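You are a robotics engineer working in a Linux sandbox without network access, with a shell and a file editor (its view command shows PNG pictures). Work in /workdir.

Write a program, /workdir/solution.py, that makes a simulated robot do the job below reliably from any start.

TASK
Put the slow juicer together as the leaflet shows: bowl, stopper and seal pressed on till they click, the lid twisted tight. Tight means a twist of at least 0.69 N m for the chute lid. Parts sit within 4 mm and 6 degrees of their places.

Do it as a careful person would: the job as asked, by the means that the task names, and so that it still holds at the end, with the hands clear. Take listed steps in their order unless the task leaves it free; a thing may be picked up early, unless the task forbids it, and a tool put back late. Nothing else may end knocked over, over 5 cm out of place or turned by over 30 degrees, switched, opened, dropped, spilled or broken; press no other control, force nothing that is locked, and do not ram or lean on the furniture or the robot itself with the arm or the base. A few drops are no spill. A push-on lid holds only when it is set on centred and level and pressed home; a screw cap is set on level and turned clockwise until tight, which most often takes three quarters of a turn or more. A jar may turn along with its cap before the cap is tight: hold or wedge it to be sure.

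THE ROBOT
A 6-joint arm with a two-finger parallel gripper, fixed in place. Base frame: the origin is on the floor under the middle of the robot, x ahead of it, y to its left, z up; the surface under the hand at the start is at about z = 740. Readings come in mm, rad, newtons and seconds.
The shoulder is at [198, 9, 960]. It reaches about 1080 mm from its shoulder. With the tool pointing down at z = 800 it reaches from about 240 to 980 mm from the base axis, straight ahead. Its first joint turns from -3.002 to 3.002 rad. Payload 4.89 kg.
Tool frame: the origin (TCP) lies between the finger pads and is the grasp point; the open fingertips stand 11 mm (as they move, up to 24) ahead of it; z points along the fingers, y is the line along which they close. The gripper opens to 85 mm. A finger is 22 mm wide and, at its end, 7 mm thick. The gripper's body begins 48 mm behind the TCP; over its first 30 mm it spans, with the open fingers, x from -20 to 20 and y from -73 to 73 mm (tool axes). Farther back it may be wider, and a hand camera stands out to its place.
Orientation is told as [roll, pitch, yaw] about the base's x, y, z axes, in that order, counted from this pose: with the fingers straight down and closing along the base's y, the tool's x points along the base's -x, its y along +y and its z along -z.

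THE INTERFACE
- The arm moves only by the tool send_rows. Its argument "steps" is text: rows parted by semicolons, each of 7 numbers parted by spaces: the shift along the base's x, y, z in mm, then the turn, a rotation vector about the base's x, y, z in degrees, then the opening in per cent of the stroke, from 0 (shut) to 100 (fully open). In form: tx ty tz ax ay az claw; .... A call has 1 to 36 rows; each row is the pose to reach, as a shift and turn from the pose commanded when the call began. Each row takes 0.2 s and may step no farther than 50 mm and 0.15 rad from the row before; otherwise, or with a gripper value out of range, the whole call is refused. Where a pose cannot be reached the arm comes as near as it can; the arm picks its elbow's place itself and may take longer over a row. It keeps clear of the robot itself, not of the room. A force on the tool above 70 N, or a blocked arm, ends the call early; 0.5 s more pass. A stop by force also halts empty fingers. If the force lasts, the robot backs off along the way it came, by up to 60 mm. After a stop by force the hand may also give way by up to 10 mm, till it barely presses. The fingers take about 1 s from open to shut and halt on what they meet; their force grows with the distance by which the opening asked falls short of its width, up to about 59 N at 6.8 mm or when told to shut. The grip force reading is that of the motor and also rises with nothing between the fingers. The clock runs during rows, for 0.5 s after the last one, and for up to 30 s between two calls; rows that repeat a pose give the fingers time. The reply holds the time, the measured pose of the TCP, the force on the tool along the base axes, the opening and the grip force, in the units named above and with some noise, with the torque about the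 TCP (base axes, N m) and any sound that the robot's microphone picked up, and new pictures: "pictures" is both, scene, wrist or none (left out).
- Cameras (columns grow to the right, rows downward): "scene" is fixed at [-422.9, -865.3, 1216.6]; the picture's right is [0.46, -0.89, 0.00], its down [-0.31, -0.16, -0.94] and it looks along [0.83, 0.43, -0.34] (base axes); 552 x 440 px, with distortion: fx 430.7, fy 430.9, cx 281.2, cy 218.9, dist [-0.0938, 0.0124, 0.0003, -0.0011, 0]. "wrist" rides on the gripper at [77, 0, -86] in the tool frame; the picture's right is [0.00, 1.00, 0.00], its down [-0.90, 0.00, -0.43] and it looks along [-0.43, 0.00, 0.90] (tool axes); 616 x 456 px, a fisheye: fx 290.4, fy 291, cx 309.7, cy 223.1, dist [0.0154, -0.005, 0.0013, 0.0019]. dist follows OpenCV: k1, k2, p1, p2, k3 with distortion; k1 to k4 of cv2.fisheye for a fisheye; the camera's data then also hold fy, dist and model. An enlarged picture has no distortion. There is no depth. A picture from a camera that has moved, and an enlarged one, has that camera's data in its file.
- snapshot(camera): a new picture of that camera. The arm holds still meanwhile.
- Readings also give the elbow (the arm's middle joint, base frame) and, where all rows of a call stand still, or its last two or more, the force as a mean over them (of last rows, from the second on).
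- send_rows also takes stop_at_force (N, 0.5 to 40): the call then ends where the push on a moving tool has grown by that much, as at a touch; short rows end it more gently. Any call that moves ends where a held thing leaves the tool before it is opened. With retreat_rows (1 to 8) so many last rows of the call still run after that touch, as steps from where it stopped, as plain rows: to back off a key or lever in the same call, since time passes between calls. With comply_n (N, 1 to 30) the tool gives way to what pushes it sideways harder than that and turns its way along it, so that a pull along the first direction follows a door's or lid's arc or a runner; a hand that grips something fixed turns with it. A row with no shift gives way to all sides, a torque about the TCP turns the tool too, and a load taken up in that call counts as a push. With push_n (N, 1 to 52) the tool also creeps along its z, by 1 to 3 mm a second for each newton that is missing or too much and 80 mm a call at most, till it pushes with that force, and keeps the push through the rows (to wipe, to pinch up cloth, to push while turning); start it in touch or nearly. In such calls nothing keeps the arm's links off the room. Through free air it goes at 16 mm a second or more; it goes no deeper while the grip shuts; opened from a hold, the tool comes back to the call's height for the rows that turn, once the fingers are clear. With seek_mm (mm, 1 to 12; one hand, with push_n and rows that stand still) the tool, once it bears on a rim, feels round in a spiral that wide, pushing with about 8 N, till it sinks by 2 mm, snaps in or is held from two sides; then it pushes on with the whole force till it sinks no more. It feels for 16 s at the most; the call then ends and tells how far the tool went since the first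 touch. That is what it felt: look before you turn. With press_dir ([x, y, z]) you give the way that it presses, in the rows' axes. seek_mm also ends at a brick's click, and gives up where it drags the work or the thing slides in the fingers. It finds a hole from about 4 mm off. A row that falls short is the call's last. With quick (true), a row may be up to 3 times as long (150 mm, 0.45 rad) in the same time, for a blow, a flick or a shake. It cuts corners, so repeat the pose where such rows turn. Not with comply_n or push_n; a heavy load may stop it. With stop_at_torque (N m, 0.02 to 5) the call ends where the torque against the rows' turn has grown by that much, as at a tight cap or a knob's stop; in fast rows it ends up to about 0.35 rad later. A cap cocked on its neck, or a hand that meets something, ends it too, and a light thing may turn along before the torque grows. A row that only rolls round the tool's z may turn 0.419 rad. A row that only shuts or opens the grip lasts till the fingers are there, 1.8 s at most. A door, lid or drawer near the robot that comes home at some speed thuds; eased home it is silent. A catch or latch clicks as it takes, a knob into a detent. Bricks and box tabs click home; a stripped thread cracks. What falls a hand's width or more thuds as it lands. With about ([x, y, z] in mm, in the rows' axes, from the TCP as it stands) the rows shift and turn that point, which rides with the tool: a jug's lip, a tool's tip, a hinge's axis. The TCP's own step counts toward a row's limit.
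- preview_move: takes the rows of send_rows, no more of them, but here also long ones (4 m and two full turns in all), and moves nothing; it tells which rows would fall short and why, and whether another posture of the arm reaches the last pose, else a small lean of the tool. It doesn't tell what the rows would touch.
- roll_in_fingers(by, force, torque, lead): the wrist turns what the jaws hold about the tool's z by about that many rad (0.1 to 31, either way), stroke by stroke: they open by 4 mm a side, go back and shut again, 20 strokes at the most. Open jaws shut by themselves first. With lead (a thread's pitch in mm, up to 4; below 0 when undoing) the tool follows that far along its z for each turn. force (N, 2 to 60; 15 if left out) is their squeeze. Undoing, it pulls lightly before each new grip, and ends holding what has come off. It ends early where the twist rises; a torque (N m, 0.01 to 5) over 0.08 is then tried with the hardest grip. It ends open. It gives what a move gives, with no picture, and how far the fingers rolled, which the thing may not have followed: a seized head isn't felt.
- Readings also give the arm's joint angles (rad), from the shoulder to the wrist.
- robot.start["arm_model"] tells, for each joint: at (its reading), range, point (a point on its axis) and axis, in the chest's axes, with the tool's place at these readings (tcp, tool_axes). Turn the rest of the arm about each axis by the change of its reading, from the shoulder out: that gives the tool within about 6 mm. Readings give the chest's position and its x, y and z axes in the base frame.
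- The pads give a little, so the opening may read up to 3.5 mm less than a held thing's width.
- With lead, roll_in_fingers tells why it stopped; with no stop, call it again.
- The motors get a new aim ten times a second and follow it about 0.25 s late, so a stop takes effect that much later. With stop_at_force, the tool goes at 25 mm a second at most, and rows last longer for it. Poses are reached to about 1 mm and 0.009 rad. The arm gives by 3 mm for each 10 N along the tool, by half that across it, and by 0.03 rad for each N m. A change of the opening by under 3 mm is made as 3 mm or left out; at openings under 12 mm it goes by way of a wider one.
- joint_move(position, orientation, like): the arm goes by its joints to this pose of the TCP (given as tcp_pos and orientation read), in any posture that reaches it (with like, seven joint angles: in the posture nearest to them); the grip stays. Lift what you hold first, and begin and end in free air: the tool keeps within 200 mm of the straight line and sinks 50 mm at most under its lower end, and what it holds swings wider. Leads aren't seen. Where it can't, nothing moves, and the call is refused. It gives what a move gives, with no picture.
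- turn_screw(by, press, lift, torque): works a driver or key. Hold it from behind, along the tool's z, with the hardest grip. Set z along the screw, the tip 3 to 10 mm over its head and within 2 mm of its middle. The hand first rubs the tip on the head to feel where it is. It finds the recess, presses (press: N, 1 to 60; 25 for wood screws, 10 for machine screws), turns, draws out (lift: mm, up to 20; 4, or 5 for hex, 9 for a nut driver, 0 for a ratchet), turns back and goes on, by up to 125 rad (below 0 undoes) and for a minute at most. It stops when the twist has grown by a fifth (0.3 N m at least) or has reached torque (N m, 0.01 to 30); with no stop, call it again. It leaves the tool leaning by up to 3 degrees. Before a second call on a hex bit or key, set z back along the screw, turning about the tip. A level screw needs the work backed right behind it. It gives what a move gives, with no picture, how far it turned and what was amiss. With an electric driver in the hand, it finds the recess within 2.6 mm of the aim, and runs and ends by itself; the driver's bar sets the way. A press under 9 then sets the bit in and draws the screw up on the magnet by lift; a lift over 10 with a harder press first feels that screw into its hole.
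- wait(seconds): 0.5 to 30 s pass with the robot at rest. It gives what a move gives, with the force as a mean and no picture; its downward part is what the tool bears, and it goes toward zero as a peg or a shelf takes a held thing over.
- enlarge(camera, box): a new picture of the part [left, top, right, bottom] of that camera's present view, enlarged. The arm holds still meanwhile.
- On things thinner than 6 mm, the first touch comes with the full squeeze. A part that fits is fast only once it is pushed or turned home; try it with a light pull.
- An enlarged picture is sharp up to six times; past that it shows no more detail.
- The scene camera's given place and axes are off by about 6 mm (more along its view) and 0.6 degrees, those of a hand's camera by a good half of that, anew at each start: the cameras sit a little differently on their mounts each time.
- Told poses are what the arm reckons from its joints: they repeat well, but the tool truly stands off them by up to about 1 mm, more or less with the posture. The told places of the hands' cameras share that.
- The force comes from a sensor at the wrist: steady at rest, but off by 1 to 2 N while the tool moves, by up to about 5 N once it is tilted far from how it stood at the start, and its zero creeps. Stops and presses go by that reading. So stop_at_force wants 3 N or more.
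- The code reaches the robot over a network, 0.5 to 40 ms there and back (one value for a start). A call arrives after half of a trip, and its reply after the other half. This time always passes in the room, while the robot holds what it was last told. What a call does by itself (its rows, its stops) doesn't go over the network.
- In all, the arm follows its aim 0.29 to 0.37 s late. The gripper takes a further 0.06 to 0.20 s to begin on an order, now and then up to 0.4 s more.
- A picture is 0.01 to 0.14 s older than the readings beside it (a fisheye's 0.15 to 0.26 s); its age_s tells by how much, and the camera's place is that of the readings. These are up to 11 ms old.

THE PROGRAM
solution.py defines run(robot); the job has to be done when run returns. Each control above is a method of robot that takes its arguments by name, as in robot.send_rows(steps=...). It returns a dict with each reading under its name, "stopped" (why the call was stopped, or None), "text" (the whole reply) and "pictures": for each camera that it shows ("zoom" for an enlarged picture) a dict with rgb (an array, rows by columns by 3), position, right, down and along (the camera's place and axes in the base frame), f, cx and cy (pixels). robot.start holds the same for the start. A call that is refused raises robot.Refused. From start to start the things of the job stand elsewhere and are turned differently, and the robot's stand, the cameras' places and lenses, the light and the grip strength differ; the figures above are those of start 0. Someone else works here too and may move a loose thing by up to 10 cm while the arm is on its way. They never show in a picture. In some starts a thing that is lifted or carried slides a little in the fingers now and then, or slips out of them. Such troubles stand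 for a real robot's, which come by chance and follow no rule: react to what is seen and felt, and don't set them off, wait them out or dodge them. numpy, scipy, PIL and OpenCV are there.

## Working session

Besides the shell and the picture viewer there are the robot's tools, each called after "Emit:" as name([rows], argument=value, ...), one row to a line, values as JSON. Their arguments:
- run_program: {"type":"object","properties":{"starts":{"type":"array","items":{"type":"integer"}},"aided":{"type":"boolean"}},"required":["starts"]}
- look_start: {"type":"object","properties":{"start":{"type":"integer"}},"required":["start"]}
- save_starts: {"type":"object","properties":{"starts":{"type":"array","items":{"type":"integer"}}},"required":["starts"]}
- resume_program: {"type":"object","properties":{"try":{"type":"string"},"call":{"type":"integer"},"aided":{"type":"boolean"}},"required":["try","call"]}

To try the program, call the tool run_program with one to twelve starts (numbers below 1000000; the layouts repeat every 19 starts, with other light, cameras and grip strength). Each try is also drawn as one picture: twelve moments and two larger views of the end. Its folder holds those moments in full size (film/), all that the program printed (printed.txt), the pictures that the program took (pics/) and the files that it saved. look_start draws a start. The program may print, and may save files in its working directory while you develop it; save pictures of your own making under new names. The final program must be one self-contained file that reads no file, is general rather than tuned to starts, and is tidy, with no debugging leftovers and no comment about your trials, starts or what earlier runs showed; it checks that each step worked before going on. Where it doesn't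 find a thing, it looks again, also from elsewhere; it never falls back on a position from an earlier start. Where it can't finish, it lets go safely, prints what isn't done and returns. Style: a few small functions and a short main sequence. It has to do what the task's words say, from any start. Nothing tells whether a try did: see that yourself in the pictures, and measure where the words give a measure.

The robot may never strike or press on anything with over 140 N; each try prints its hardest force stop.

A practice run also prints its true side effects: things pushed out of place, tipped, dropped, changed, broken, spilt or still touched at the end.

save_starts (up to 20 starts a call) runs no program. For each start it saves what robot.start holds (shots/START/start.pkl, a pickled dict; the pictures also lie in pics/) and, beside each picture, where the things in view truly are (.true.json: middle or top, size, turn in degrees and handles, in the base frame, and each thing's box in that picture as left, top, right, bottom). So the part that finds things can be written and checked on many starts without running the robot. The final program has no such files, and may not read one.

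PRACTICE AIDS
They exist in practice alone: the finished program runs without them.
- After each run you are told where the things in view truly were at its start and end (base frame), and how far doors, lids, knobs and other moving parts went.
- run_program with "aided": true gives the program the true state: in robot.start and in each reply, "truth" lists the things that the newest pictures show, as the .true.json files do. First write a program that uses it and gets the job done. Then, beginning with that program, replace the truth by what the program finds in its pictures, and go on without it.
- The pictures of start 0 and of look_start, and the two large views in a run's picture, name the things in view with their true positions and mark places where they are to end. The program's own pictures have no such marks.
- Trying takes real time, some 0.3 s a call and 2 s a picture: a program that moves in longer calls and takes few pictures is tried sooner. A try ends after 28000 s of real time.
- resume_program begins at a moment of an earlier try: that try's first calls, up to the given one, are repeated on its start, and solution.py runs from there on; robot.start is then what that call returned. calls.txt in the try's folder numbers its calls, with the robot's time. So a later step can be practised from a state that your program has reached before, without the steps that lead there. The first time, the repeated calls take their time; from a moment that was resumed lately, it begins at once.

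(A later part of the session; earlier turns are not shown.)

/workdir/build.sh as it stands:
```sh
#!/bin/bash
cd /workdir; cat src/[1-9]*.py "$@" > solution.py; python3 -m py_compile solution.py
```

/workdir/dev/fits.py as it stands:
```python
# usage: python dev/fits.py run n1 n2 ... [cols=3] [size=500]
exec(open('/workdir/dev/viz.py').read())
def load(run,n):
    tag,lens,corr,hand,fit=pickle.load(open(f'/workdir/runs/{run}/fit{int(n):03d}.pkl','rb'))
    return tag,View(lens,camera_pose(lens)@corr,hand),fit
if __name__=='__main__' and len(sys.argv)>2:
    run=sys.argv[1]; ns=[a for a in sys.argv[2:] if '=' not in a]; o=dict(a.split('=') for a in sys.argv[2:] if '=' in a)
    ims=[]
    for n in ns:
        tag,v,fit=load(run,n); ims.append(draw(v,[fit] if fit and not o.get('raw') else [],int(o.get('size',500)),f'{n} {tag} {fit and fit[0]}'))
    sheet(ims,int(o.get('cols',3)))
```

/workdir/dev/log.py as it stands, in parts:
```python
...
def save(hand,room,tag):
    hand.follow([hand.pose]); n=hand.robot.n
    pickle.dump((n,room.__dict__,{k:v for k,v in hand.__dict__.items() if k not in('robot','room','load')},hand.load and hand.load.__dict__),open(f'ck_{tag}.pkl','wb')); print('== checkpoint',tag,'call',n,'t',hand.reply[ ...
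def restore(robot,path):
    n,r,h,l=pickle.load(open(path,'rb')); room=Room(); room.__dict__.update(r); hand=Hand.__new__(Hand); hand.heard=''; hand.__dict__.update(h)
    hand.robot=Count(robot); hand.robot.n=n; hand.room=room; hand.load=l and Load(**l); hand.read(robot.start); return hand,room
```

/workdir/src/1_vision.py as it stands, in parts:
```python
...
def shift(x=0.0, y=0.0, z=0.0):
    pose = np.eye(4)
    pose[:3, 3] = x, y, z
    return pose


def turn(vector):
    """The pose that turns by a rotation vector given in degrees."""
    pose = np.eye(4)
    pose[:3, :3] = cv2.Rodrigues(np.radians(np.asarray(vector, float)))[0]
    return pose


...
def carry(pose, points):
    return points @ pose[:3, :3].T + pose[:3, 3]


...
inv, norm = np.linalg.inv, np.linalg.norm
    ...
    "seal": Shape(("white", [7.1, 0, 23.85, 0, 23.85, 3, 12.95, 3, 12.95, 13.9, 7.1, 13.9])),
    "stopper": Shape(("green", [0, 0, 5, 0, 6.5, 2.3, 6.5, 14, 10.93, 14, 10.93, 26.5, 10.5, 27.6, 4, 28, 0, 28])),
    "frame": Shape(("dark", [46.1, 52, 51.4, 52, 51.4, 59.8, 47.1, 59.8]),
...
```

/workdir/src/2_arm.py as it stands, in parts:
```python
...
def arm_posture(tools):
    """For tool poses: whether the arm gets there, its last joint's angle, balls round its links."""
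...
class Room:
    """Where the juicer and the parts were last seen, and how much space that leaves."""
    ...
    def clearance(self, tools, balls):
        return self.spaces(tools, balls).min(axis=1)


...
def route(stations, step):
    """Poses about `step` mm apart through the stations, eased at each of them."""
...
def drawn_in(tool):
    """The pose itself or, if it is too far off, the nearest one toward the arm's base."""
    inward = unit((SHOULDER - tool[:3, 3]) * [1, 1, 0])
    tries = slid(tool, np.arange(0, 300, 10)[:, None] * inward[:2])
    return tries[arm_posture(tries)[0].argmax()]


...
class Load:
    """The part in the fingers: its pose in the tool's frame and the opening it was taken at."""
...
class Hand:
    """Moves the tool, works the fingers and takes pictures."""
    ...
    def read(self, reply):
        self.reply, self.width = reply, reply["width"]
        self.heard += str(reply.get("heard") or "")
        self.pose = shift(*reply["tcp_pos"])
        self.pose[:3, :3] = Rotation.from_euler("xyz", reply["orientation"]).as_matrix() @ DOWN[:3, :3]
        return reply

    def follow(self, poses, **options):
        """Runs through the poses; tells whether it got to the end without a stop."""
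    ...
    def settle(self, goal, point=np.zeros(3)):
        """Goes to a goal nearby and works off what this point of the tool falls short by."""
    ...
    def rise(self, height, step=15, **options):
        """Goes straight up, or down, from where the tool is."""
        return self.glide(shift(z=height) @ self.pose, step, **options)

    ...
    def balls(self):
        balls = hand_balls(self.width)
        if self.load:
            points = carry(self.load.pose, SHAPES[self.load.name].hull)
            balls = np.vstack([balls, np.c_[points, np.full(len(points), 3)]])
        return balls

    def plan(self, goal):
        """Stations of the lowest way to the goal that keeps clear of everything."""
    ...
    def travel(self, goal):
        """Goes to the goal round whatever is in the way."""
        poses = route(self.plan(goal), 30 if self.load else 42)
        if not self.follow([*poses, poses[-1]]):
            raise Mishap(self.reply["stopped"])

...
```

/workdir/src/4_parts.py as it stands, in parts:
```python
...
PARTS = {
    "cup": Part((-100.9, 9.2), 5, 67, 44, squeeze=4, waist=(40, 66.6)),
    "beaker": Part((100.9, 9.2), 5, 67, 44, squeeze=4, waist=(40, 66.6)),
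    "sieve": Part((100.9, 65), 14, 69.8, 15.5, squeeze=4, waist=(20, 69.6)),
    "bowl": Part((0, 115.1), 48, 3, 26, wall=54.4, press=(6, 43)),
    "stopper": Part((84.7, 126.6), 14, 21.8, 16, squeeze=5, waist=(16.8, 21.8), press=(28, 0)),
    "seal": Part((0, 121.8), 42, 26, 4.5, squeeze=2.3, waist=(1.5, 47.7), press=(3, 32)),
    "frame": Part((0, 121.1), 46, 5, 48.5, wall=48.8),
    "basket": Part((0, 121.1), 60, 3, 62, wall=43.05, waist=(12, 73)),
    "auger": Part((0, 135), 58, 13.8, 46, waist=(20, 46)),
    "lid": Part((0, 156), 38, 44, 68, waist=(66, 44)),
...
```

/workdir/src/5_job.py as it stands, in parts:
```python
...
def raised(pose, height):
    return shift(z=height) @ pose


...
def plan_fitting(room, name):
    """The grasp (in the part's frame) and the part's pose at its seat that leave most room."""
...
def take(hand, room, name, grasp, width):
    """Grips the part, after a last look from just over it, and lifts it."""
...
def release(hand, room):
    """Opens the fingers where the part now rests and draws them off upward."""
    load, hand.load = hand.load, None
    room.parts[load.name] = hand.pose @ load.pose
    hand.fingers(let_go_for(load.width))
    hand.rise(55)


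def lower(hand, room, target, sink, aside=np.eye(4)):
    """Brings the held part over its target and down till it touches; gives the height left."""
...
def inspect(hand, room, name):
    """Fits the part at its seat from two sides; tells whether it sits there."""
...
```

Emit:
resume_program(try="028_start4", call=125)

```text
start 4: the program ran to its end; ended at 596 s after 183 calls; force stops 0; side effects: none; picture: runs/032_start4/film.png
truly, at the start (base frame, mm): juice beaker middle [271.0, -563.0, 775.0], turned -120.0 degrees; pulp cup middle [646.0, -120.0, 775.0], turned -19.0 degrees; froth sieve middle [384.0, -466.0, 754.0], turned -138.0 degrees; wiper frame middle [409.0, -635.0, 770.0], turned -130.0 degrees; strainer basket middle [481.0, -760.0, 776.0], turned -11.0 degrees; auger middle [536.0, -295.0, 770.0], turned -58.0 degrees; hopper middle [704.0, -566.0, 762.0], turned 77.0 degrees; pusher middle [595.0, -656.0, 785.0], turned -159.0 degrees; juicer bowl middle [726.0, -289.0, 766.0], turned 141.0 degrees; spout stopper middle [420.0, -386.0, 754.0], turned 17.0 degrees; shaft seal middle [332.0, -394.0, 747.0], turned -153.0 degrees; chute lid middle [935.0, -543.0, 789.0], turned 78.0 degrees
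truly, at the end (base frame, mm): juice beaker middle [501.0, -545.0, 784.0], turned -13.0 degrees; pulp cup middle [644.0, -403.0, 784.0], turned -154.0 degrees; froth sieve middle [501.0, -546.0, 819.0], turned -175.0 degrees; wiper frame middle [573.0, -474.0, 892.0], turned -112.0 degrees; strainer basket middle [573.0, -474.0, 899.0], turned 5.0 degrees; auger middle [573.0, -474.0, 906.0], turned -72.0 degrees; hopper middle [704.0, -566.0, 762.0], turned 77.0 degrees; pusher middle [595.0, -656.0, 785.0], turned -159.0 degrees; juicer bowl middle [572.0, -475.0, 881.0], turned -135.0 degrees; spout stopper middle [513.0, -534.0, 881.0], turned -104.0 degrees; chute lid middle [935.0, -543.0, 789.0], turned 78.0 degrees; juicer motor middle [573.0, -474.0, 821.0], turned -135.0 degrees; leaflet middle [720.0, -811.0, 873.0], turned -135.0 degrees
3.5] True
resting stopper [0.81, 0.81, 0.16, 0.16, 0.11, 0.1, 0.1, 0.1] [419.17, -386.63, 754.0] 0.0 #10
grip stopper 21.2 14.3 [-0.3, -0.1, -0.3]
gauge stopper 0.24 [-0.46, -0.11, -0.0] [0.0, -0.0, -0.0] 21.2 #14
gauge stopper 0.22 [0.06, 0.21, -0.06] [-0.03, -0.28, 0.0] 21.6 #15
lowered [0.96, 0.37, 10.66] [0.9, 0.2, -0.3] True
== checkpoint stopper_stuck call 193 t 388.9
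   ! 194 send_rows 391.5 stopped in row 3: it sank and bears again, or is held from two sides; the commanded pose is now the measured one {'the tool went since the first touch': [0.3, 0.0, -8.6]}
felt [0.93, 0.26, 1.76] [0.6, 0.0, 1.9] [0.02, 0.0, 0.0]
   ! 202 send_rows 405.7 None {'heard': 'snap'}
inspect stopper 0.66 [0.24, 1.13, -0.59] 0.26 #16
inspect #17
== checkpoint stopper call 208 t 415.3
grip seal 24.4 1.8 [0.1, 0.9, -0.3]
gauge seal 0.45 [-0.11, 0.29, 0.0] [-0.0, 0.01, 0.0] 24.4 #20
gauge seal 0.56 [-0.1, 0.06, 0.24] [0.01, -0.02, 0.0] 24.4 #21
lowered [-0.43, 0.64, -0.74] [0.6, 0.1, 1.2] True
   ! 231 send_rows 458.2 None {'heard': 'snap'}
   ! 232 send_rows 459.5 stopped in row 5: the held thing left the tool; the commanded pose is now the measured one {}
inspect seal 0.73 [-0.2, 0.12, -0.12] 0.19 #22
inspect #23
== checkpoint seal call 238 t 468.5
grip frame 4.8 36.4 [-0.3, 0.0, 0.7]
gauge frame 0.58 [1.23, -0.73, 0.0] [0.07, -0.08, -0.01] 4.8 #26
gauge frame 0.67 [-0.03, -1.72, 1.52] [1.82, -0.15, 0.21] 4.8 #27
lowered [-0.14, -0.14, 0.89] [-0.1, 0.7, -0.1] True
inspect frame 0.68 [0.05, 0.4, 0.8] 0.06 #28
inspect #29
== checkpoint frame call 262 t 509.4
grip basket 4.4 36.9 [-0.1, 0.6, -0.2]
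gauge basket 0.59 [0.63, -1.28, 0.01] [-0.01, -0.04, -0.0] 4.4 #32
gauge basket 0.53 [-0.28, -0.2, 0.27] [0.21, -0.2, 0.12] 4.4 #33
lowered [0.64, 0.52, 0.83] [-0.1, 0.1, 0.2] True
inspect basket 0.58 [-0.31, 0.86, 0.59] 0.38 #34
inspect #35
== checkpoint basket call 284 t 550.4
grip auger 14.0 27.9 [0.1, 0.7, 0.4]
gauge auger 0.23 [-0.01, -0.33, 0.0] [0.01, -0.01, -0.0] 14.0 #38
gauge auger 0.19 [1.26, -0.32, -0.12] [0.37, 0.77, 0.0] 13.6 #39
lowered [0.0, 0.04, 4.51] [0.4, -0.6, 0.3] True
== checkpoint auger_stuck call 300 t 578.9
   ! 301 send_rows 585.5 stopped in row 3: it sank and bears again, or is held from two sides; the commanded pose is now the measured one {'the tool went since the first touch': [-2.1, 1.0, -0.3]}
felt [0.17, -0.99, 4.22] [0.3, 0.3, -0.9] [-0.02, -0.07, 0.0]
inspect auger 0.4 [-0.29, -0.34, 0.08] 0.72 #40
inspect #41
== checkpoint auger call 308 t 596.4
```

View /workdir/runs/032_start4/film.png

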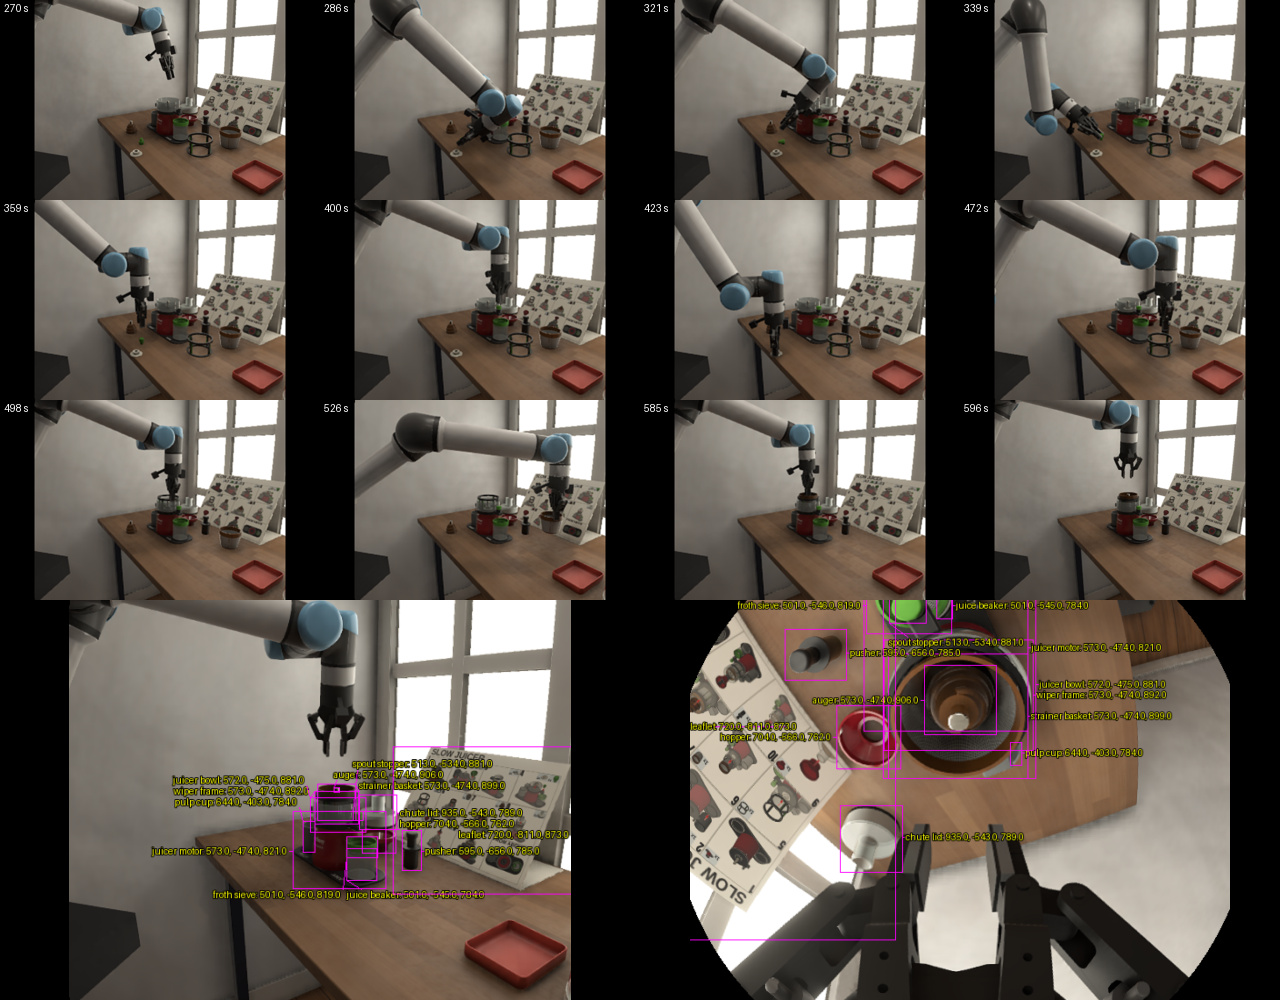

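```bash
cd /workdir; python dev/fits.py 032_start4 14 15 34 36 38 39 40 41 cols=4 size=450
```

```text
(no output)
```

View /workdir/pics/g.png

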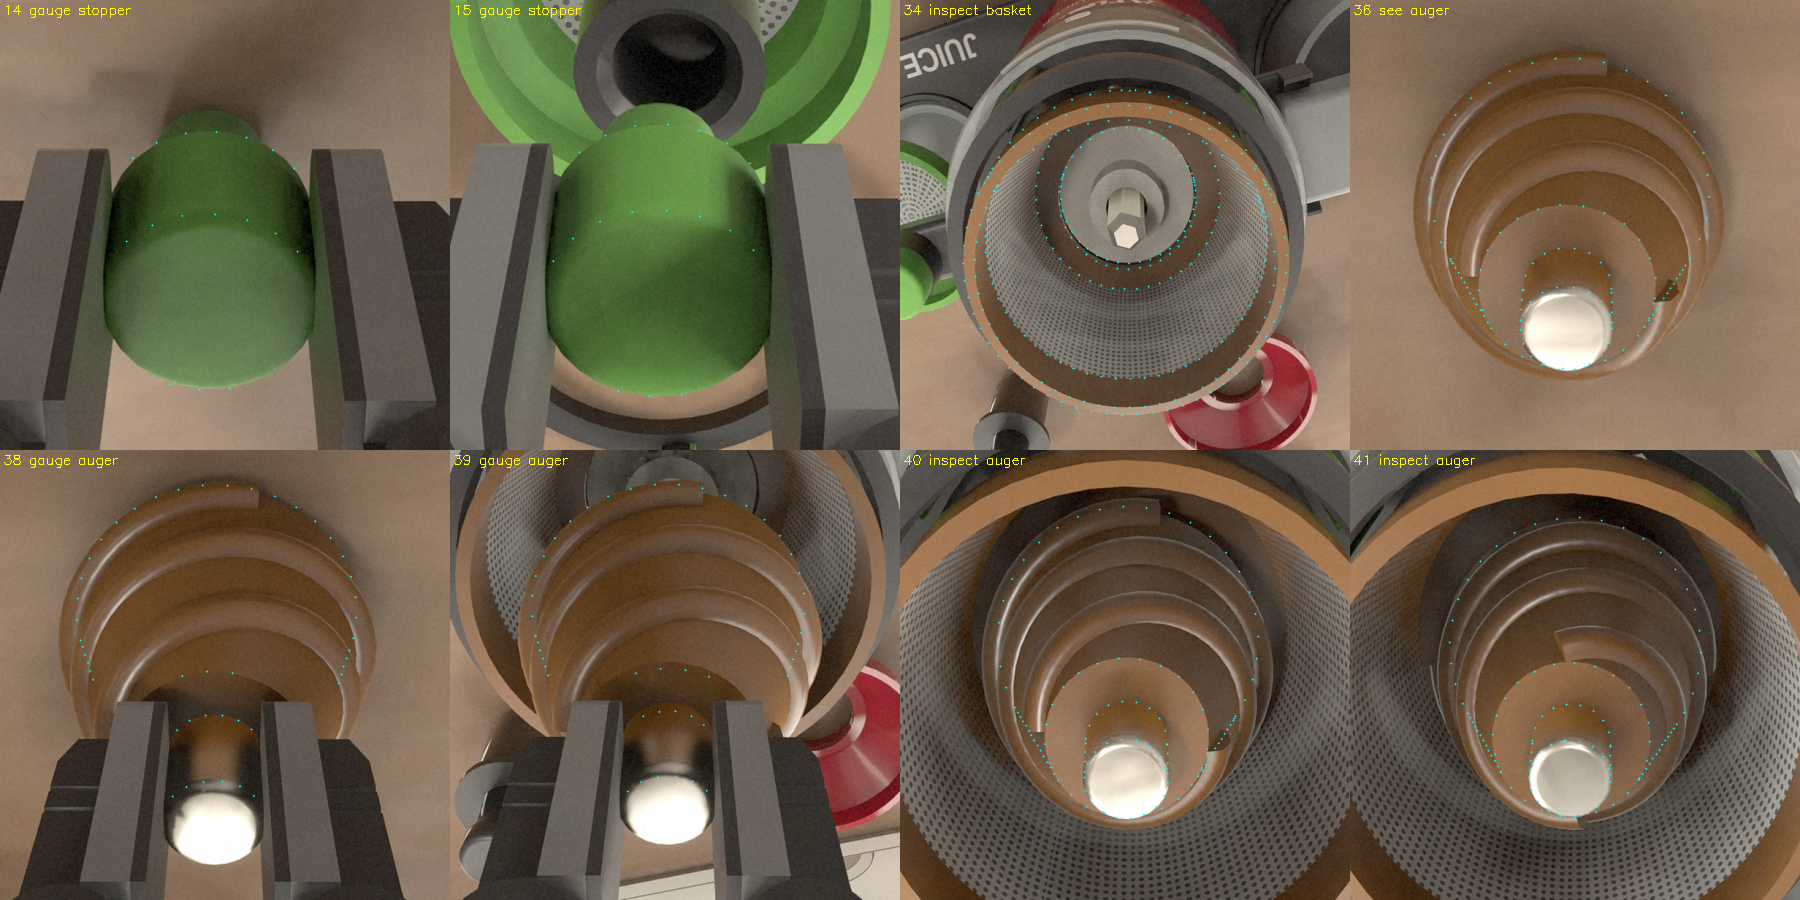

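```bash
cd /workdir; sed -i 's/10.93, 26.5, 10.5, 27.6, 4, 28, 0, 28\]/10.93, 26.8, 10.3, 28, 0, 28]/' src/1_vision.py
sed -i 's/"frame": Part((0, 121.1)/"frame": Part((0, 122)/; s/"basket": Part((0, 121.1)/"basket": Part((0, 122)/; s/"auger": Part((0, 135)/"auger": Part((0, 136)/' src/4_parts.py
cat > dev/e4.py <<'E'
def run(robot):
    hand,room=restore(robot,'/workdir/runs/032_start4/ck_basket.pkl'); name='auger'
    grasp,seat=plan_fitting(room,name); take(hand,room,name,grasp,PARTS[name].width)
    p0=hand.load.pose.copy()
    hand.travel(raised(seat@inv(p0),75))
    for a in (0,15,30,45):
        goal=seat@turn(a*Z)@inv(p0)
        hand.settle(raised(goal,32),p0[:3,3]); out=[]
        hand.follow([hand.pose]*3); f0=np.array(hand.reply['contact_force'])
        for i in range(18):
            hand.follow([raised(hand.pose,-2)]*4); f=np.array(hand.reply['contact_force'])-f0
            out.append((round(carry(inv(seat),(hand.pose@p0)[:3,3])[2],1),*np.round(f,1).tolist()))
            if f[2]>8: break
        print(a,carry(inv(seat),(hand.pose@p0)[:3,3]).round(1),[(float(o[0]),*o[1:]) for o in out if norm(o[1:])>1.5 or o is out[-1]])
        hand.rise(40)
QUIET={'see','plan'}
E
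./build.sh dev/log.py dev/e4.py
```

```text
(no output)
```

Emit:
resume_program(try="032_start4", call=284)

```text
start 4: the program ran to its end; ended at 671 s after 77 calls; force stops 0; side effects: sj auger is still touched; picture: runs/033_start4/film.png
truly, at the start (base frame, mm): juice beaker middle [271.0, -563.0, 775.0], turned -120.0 degrees; pulp cup middle [646.0, -120.0, 775.0], turned -19.0 degrees; froth sieve middle [384.0, -466.0, 754.0], turned -138.0 degrees; wiper frame middle [409.0, -635.0, 770.0], turned -130.0 degrees; strainer basket middle [481.0, -760.0, 776.0], turned -11.0 degrees; auger middle [536.0, -295.0, 770.0], turned -58.0 degrees; hopper middle [704.0, -566.0, 762.0], turned 77.0 degrees; pusher middle [595.0, -656.0, 785.0], turned -159.0 degrees; juicer bowl middle [726.0, -289.0, 766.0], turned 141.0 degrees; spout stopper middle [420.0, -386.0, 754.0], turned 17.0 degrees; shaft seal middle [332.0, -394.0, 747.0], turned -153.0 degrees; chute lid middle [935.0, -543.0, 789.0], turned 78.0 degrees
truly, at the end (base frame, mm): juice beaker middle [501.0, -545.0, 784.0], turned -13.0 degrees; pulp cup middle [644.0, -403.0, 784.0], turned -154.0 degrees; froth sieve middle [501.0, -546.0, 819.0], turned -175.0 degrees; wiper frame middle [573.0, -474.0, 892.0], turned -112.0 degrees; strainer basket middle [573.0, -475.0, 899.0], turned 8.0 degrees; auger middle [573.0, -474.0, 942.0], turned -28.0 degrees; hopper middle [704.0, -566.0, 762.0], turned 77.0 degrees; pusher middle [595.0, -656.0, 785.0], turned -159.0 degrees; juicer bowl middle [572.0, -475.0, 881.0], turned -135.0 degrees; spout stopper middle [513.0, -534.0, 881.0], turned -104.0 degrees; shaft seal middle [573.0, -474.0, 869.0],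 turned -121.0 degrees; chute lid middle [935.0, -543.0, 789.0], turned 78.0 degrees; juicer motor middle [573.0, -474.0, 821.0], turned -135.0 degrees; leaflet middle [720.0, -811.0, 873.0], turned -135.0 degrees
grip auger 14.0 27.8 [-0.2, 0.2, 0.0]
gauge auger 0.23 [-0.07, -0.55, -0.0] [0.02, 0.02, -0.0] 14.0 #2
0 [-0.4 -0.   0.2] [(0.2, -0.3, 0.2, 5.4), (0.2, -0.9, 1.2, 9.2)]
15 [-0.   0.4 20.4] [(20.8, 0.3, 1.7, 1.0), (20.6, 0.0, 1.2, 4.2), (20.4, 0.0, 2.1, 8.7)]
30 [ 0.   0.5 20.6] [(20.6, 1.5, -0.6, 3.6), (20.6, 0.9, 0.6, 7.1), (20.6, -0.1, 1.2, 11.4)]
45 [ 0.3 -0.3 -0. ] [(-0.0, -1.4, 0.8, 4.2), (-0.0, -2.4, 2.0, 8.7)]
```

```bash
cd /workdir
cat > dev/e4.py <<'E'
def run(robot):
    hand,room=restore(robot,'/workdir/runs/032_start4/ck_auger.pkl'); name='lid'
    grasp,seat=plan_fitting(room,name); take(hand,room,name,grasp,PARTS[name].width)
    lower(hand,room,seat,PARTS[name].sink); save(hand,room,'lid_down')
    release(hand,room); inspect(hand,room,name); save(hand,room,'lid_on')
QUIET={}
E
./build.sh dev/log.py dev/e4.py
```

```text
(no output)
```

Emit:
resume_program(try="032_start4", call=308)

```text
start 4: the program ran to its end; ended at 640 s after 25 calls; force stops 0; side effects: none; picture: runs/034_start4/film.png
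truly, at the start (base frame, mm): juice beaker middle [271.0, -563.0, 775.0], turned -120.0 degrees; pulp cup middle [646.0, -120.0, 775.0], turned -19.0 degrees; froth sieve middle [384.0, -466.0, 754.0], turned -138.0 degrees; wiper frame middle [409.0, -635.0, 770.0], turned -130.0 degrees; strainer basket middle [481.0, -760.0, 776.0], turned -11.0 degrees; auger middle [536.0, -295.0, 770.0], turned -58.0 degrees; hopper middle [704.0, -566.0, 762.0], turned 77.0 degrees; pusher middle [595.0, -656.0, 785.0], turned -159.0 degrees; juicer bowl middle [726.0, -289.0, 766.0], turned 141.0 degrees; spout stopper middle [420.0, -386.0, 754.0], turned 17.0 degrees; shaft seal middle [332.0, -394.0, 747.0], turned -153.0 degrees; chute lid middle [935.0, -543.0, 789.0], turned 78.0 degrees
truly, at the end (base frame, mm): juice beaker middle [502.0, -547.0, 784.0], turned -10.0 degrees; pulp cup middle [643.0, -403.0, 784.0], turned -154.0 degrees; froth sieve middle [502.0, -547.0, 819.0], turned -173.0 degrees; wiper frame middle [573.0, -475.0, 892.0], turned -134.0 degrees; strainer basket middle [573.0, -473.0, 899.0], turned -16.0 degrees; auger middle [563.0, -153.0, 770.0], turned 171.0 degrees; hopper middle [704.0, -566.0, 762.0], turned 77.0 degrees; pusher middle [595.0, -656.0, 785.0], turned -159.0 degrees; juicer bowl middle [572.0, -475.0, 881.0], turned -135.0 degrees; spout stopper middle [513.0, -534.0, 881.0], turned -104.0 degrees; shaft seal middle [573.0, -474.0, 869.0], turned -121.0 degrees; chute lid middle [524.0, -810.0, 800.0], turned -65.0 degrees; juicer motor middle [573.0, -474.0, 821.0], turned -135.0 degrees
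plan lid 32.58 [-15.99, -27.72, -29.99] [-27.71, -16.01, -59.99]
see lid 0.49 [0.45, -0.65, 0.0] 0.0 #0
see lid 0.41 [0.09, 0.31, 0.0] 0.0 #1
grip lid 42.8 30.9 [0.7, -1.0, 1.0]
gauge lid 0.44 [-0.0, -0.07, 0.0] [0.02, 0.03, -0.02] 42.8 #2
gauge lid 0.01 [0.25, -0.86, -0.67] [0.5, 0.15, -0.16] 42.4 #3
lowered [-1.03, 1.02, 40.75] [1.8, -0.7, 0.2] True
== checkpoint lid_down call 326 t 628.9
   ! 328 send_rows 632.5 None {'heard': 'thud'}
inspect lid 0.19 [-0.65, 0.32, -0.35] 0.24 #4
inspect #5
== checkpoint lid_on call 333 t 640.2
```

View /workdir/runs/034_start4/film.png

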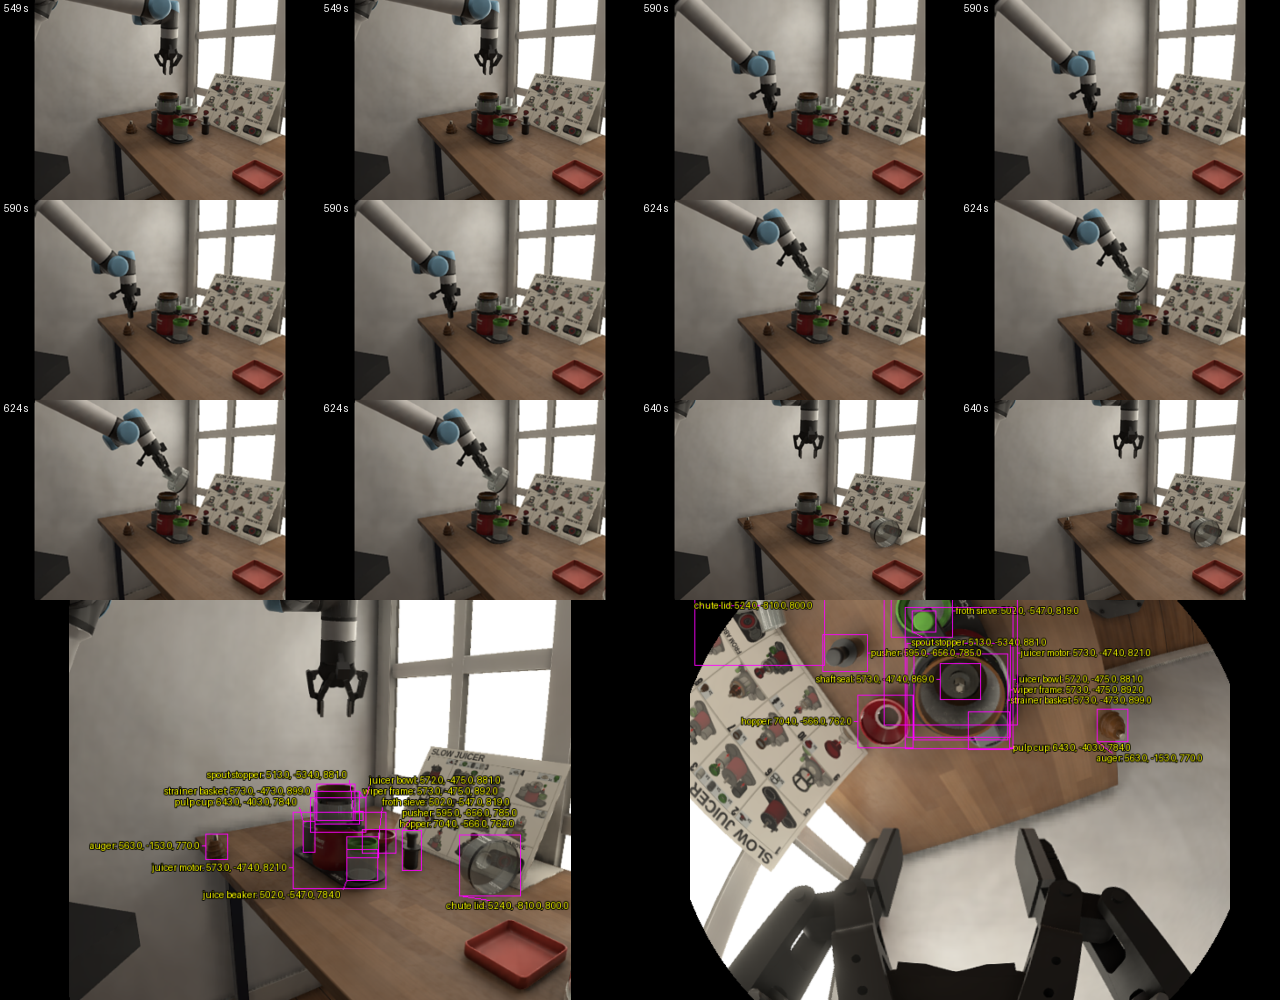

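```bash
cd /workdir; python dev/fits.py 034_start4 0 1 2 3 cols=4 size=450; tail -28 runs/034_start4/calls.txt | cut -c1-130
```

```text
306 599.5 s send_rows
307 599.5 s enlarge
308 600.6 s send_rows
309 604.8 s send_rows
310 604.9 s enlarge
311 606.5 s send_rows
312 607.6 s send_rows
313 608.6 s send_rows
314 609.7 s send_rows
315 612.8 s send_rows
316 612.9 s enlarge
317 614.1 s send_rows
318 616.1 s send_rows
319 616.2 s enlarge
320 618.7 s send_rows
321 623.8 s send_rows
322 623.8 s enlarge
323 625.4 s send_rows
324 626.5 s send_rows
325 628.1 s send_rows
326 628.9 s send_rows
327 630.4 s send_rows
328 632.5 s send_rows
329 634.3 s send_rows
330 634.3 s enlarge
331 638.8 s send_rows
332 638.8 s enlarge
333 640.2 s send_rows
```

View /workdir/pics/g.png

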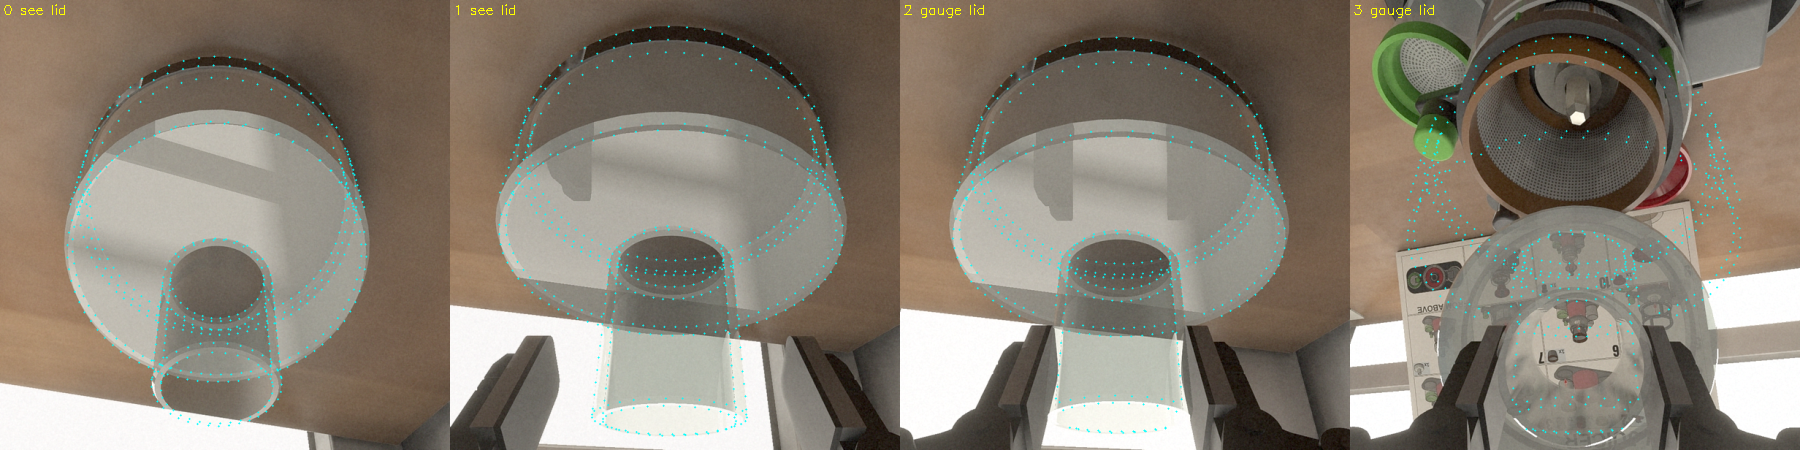

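```bash
cd /workdir; python - <<'E'
exec(open('dev/fits.py').read().split("if __name__")[0])
n,r,h,l=pickle.load(open('runs/034_start4/ck_lid_down.pkl','rb')); room=Room(); room.__dict__.update(r)
hand=Hand.__new__(Hand); hand.__dict__.update(h); hand.room=room
_,v,fit=load('034_start4',2); _,v3,_=load('034_start4',3)
hand.pose=raised(v.hand[0],70); hand.load=Load('lid',inv(v.hand[0])@fit[1],43)
way=hand.plan(v3.hand[0]); print([w[:3,3].round() for w in way])
P=route(way,25); print(room.clearance(P,hand.balls()).round())
print(arm_posture(np.array([raised(v.hand[0],z) for z in range(0,200,20)]))[0])
E
sed -n 284,309p runs/034_start4/calls.txt | tr '\n' ';'; echo; sed -n 284,309p runs/032_start4/calls.txt | tr '\n' ';'; ls runs/034_start4 runs/034_start4/film
```

```text
[array([ 927., -538.,  902.]), array([ 918., -533.,  938.]), array([ 567., -465., 1043.]), array([ 567., -465., 1043.])]
[31. 30. 29. 23. 17. 13. 14. 20. 24. 33. 49. 69. 69. 48. 25.  6. -2. -2.
 -0. -1.  3.  6.  9. 16. 16.]
[ True  True  True  True False False False False False False]
284 550.5 s send_rows;285 554.6 s send_rows;286 554.6 s enlarge;287 556.2 s send_rows;288 557.2 s send_rows;289 560.4 s send_rows;290 560.4 s enlarge;291 561.6 s send_rows;292 563.6 s send_rows;293 563.7 s enlarge;294 566.1 s send_rows;295 567.9 s send_rows;296 567.9 s enlarge;297 569.2 s send_rows;298 570.2 s send_rows;299 576.1 s send_rows;300 577.0 s send_rows;301 589.6 s send_rows;302 591.3 s send_rows;303 593.4 s send_rows;304 595.0 s send_rows;305 595.0 s enlarge;306 599.5 s send_rows;307 599.5 s enlarge;308 600.6 s send_rows;309 604.8 s send_rows;
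284 550.4 s send_rows;285 554.4 s send_rows;286 554.5 s enlarge;287 556.0 s send_rows;288 557.1 s send_rows;289 560.2 s send_rows;290 560.3 s enlarge;291 561.4 s send_rows;292 563.3 s send_rows;293 563.3 s enlarge;294 565.7 s send_rows;295 570.7 s send_rows;296 570.7 s enlarge;297 572.0 s send_rows;298 573.1 s send_rows;299 578.1 s send_rows;300 578.9 s send_rows;301 585.5 s send_rows;302 587.1 s send_rows;303 589.2 s send_rows;304 590.8 s send_rows;305 590.9 s enlarge;306 595.3 s send_rows;307 595.4 s enlarge;308 596.4 s send_rows;runs/034_start4:
calls.txt
ck_lid_down.pkl
ck_lid_on.pkl
film
film.png
fit000.pkl
fit001.pkl
fit002.pkl
fit003.pkl
fit004.pkl
fit005.pkl
pics
printed.txt
solution.py

runs/034_start4/film:
00_549s.png
01_549s.png
02_590s.png
03_590s.png
04_590s.png
05_590s.png
06_624s.png
07_624s.png
08_624s.png
09_624s.png
10_640s.png
11_640s.png
```

```bash
cd /workdir; cat > dev/t1.py <<'E'
exec(open('dev/fits.py').read().split("if __name__")[0])
n,r,h,l=pickle.load(open('runs/034_start4/ck_lid_down.pkl','rb')); room=Room(); room.__dict__.update(r)
hand=Hand.__new__(Hand); hand.__dict__.update(h); hand.room=room
_,v,fit=load('034_start4',2); _,v3,_=load('034_start4',3)
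hand.pose=raised(v.hand[0],70); hand.load=Load('lid',inv(v.hand[0])@fit[1],43); goal=v3.hand[0]
E
python - <<'E'
exec(open('/workdir/dev/t1.py').read())
for height in (1043,1078,1113):
    up, over = (drawn_in(shift(z=max(0, height - end[2, 3])) @ end) for end in (hand.pose, goal))
    P=route([hand.pose,up,over,goal],25); print(up[:3,3].round(),room.clearance(P,hand.balls()).round())
E
```

```text
[ 893. -517. 1043.] [31. 30. 29. 28. 29. 29. 38. 38. 38. 46. 43. 49. 56. 67. 80. 93. 81. 69.
 47. 26. 13. 13. 13. 13. 13. 12. 13. 16. 16.]
[ 884. -511. 1078.] [ 31.  30.  29.  28.  27.  29.  38.  37.  47.  52.  51.  59.  62.  71.
  81.  94. 108. 113.  92.  72.  57.  48.  48.  48.  48.  48.  47.  48.
  49.  32.  16.]
[ 876. -506. 1113.] [ 31.  30.  29.  28.  27.  29.  37.  37.  51.  51.  61.  69.  70.  78.
  86.  95. 105. 117. 131. 128. 111.  97.  87.  83.  83.  83.  83.  82.
  82.  82.  83.  70.  48.  27.  16.]
```

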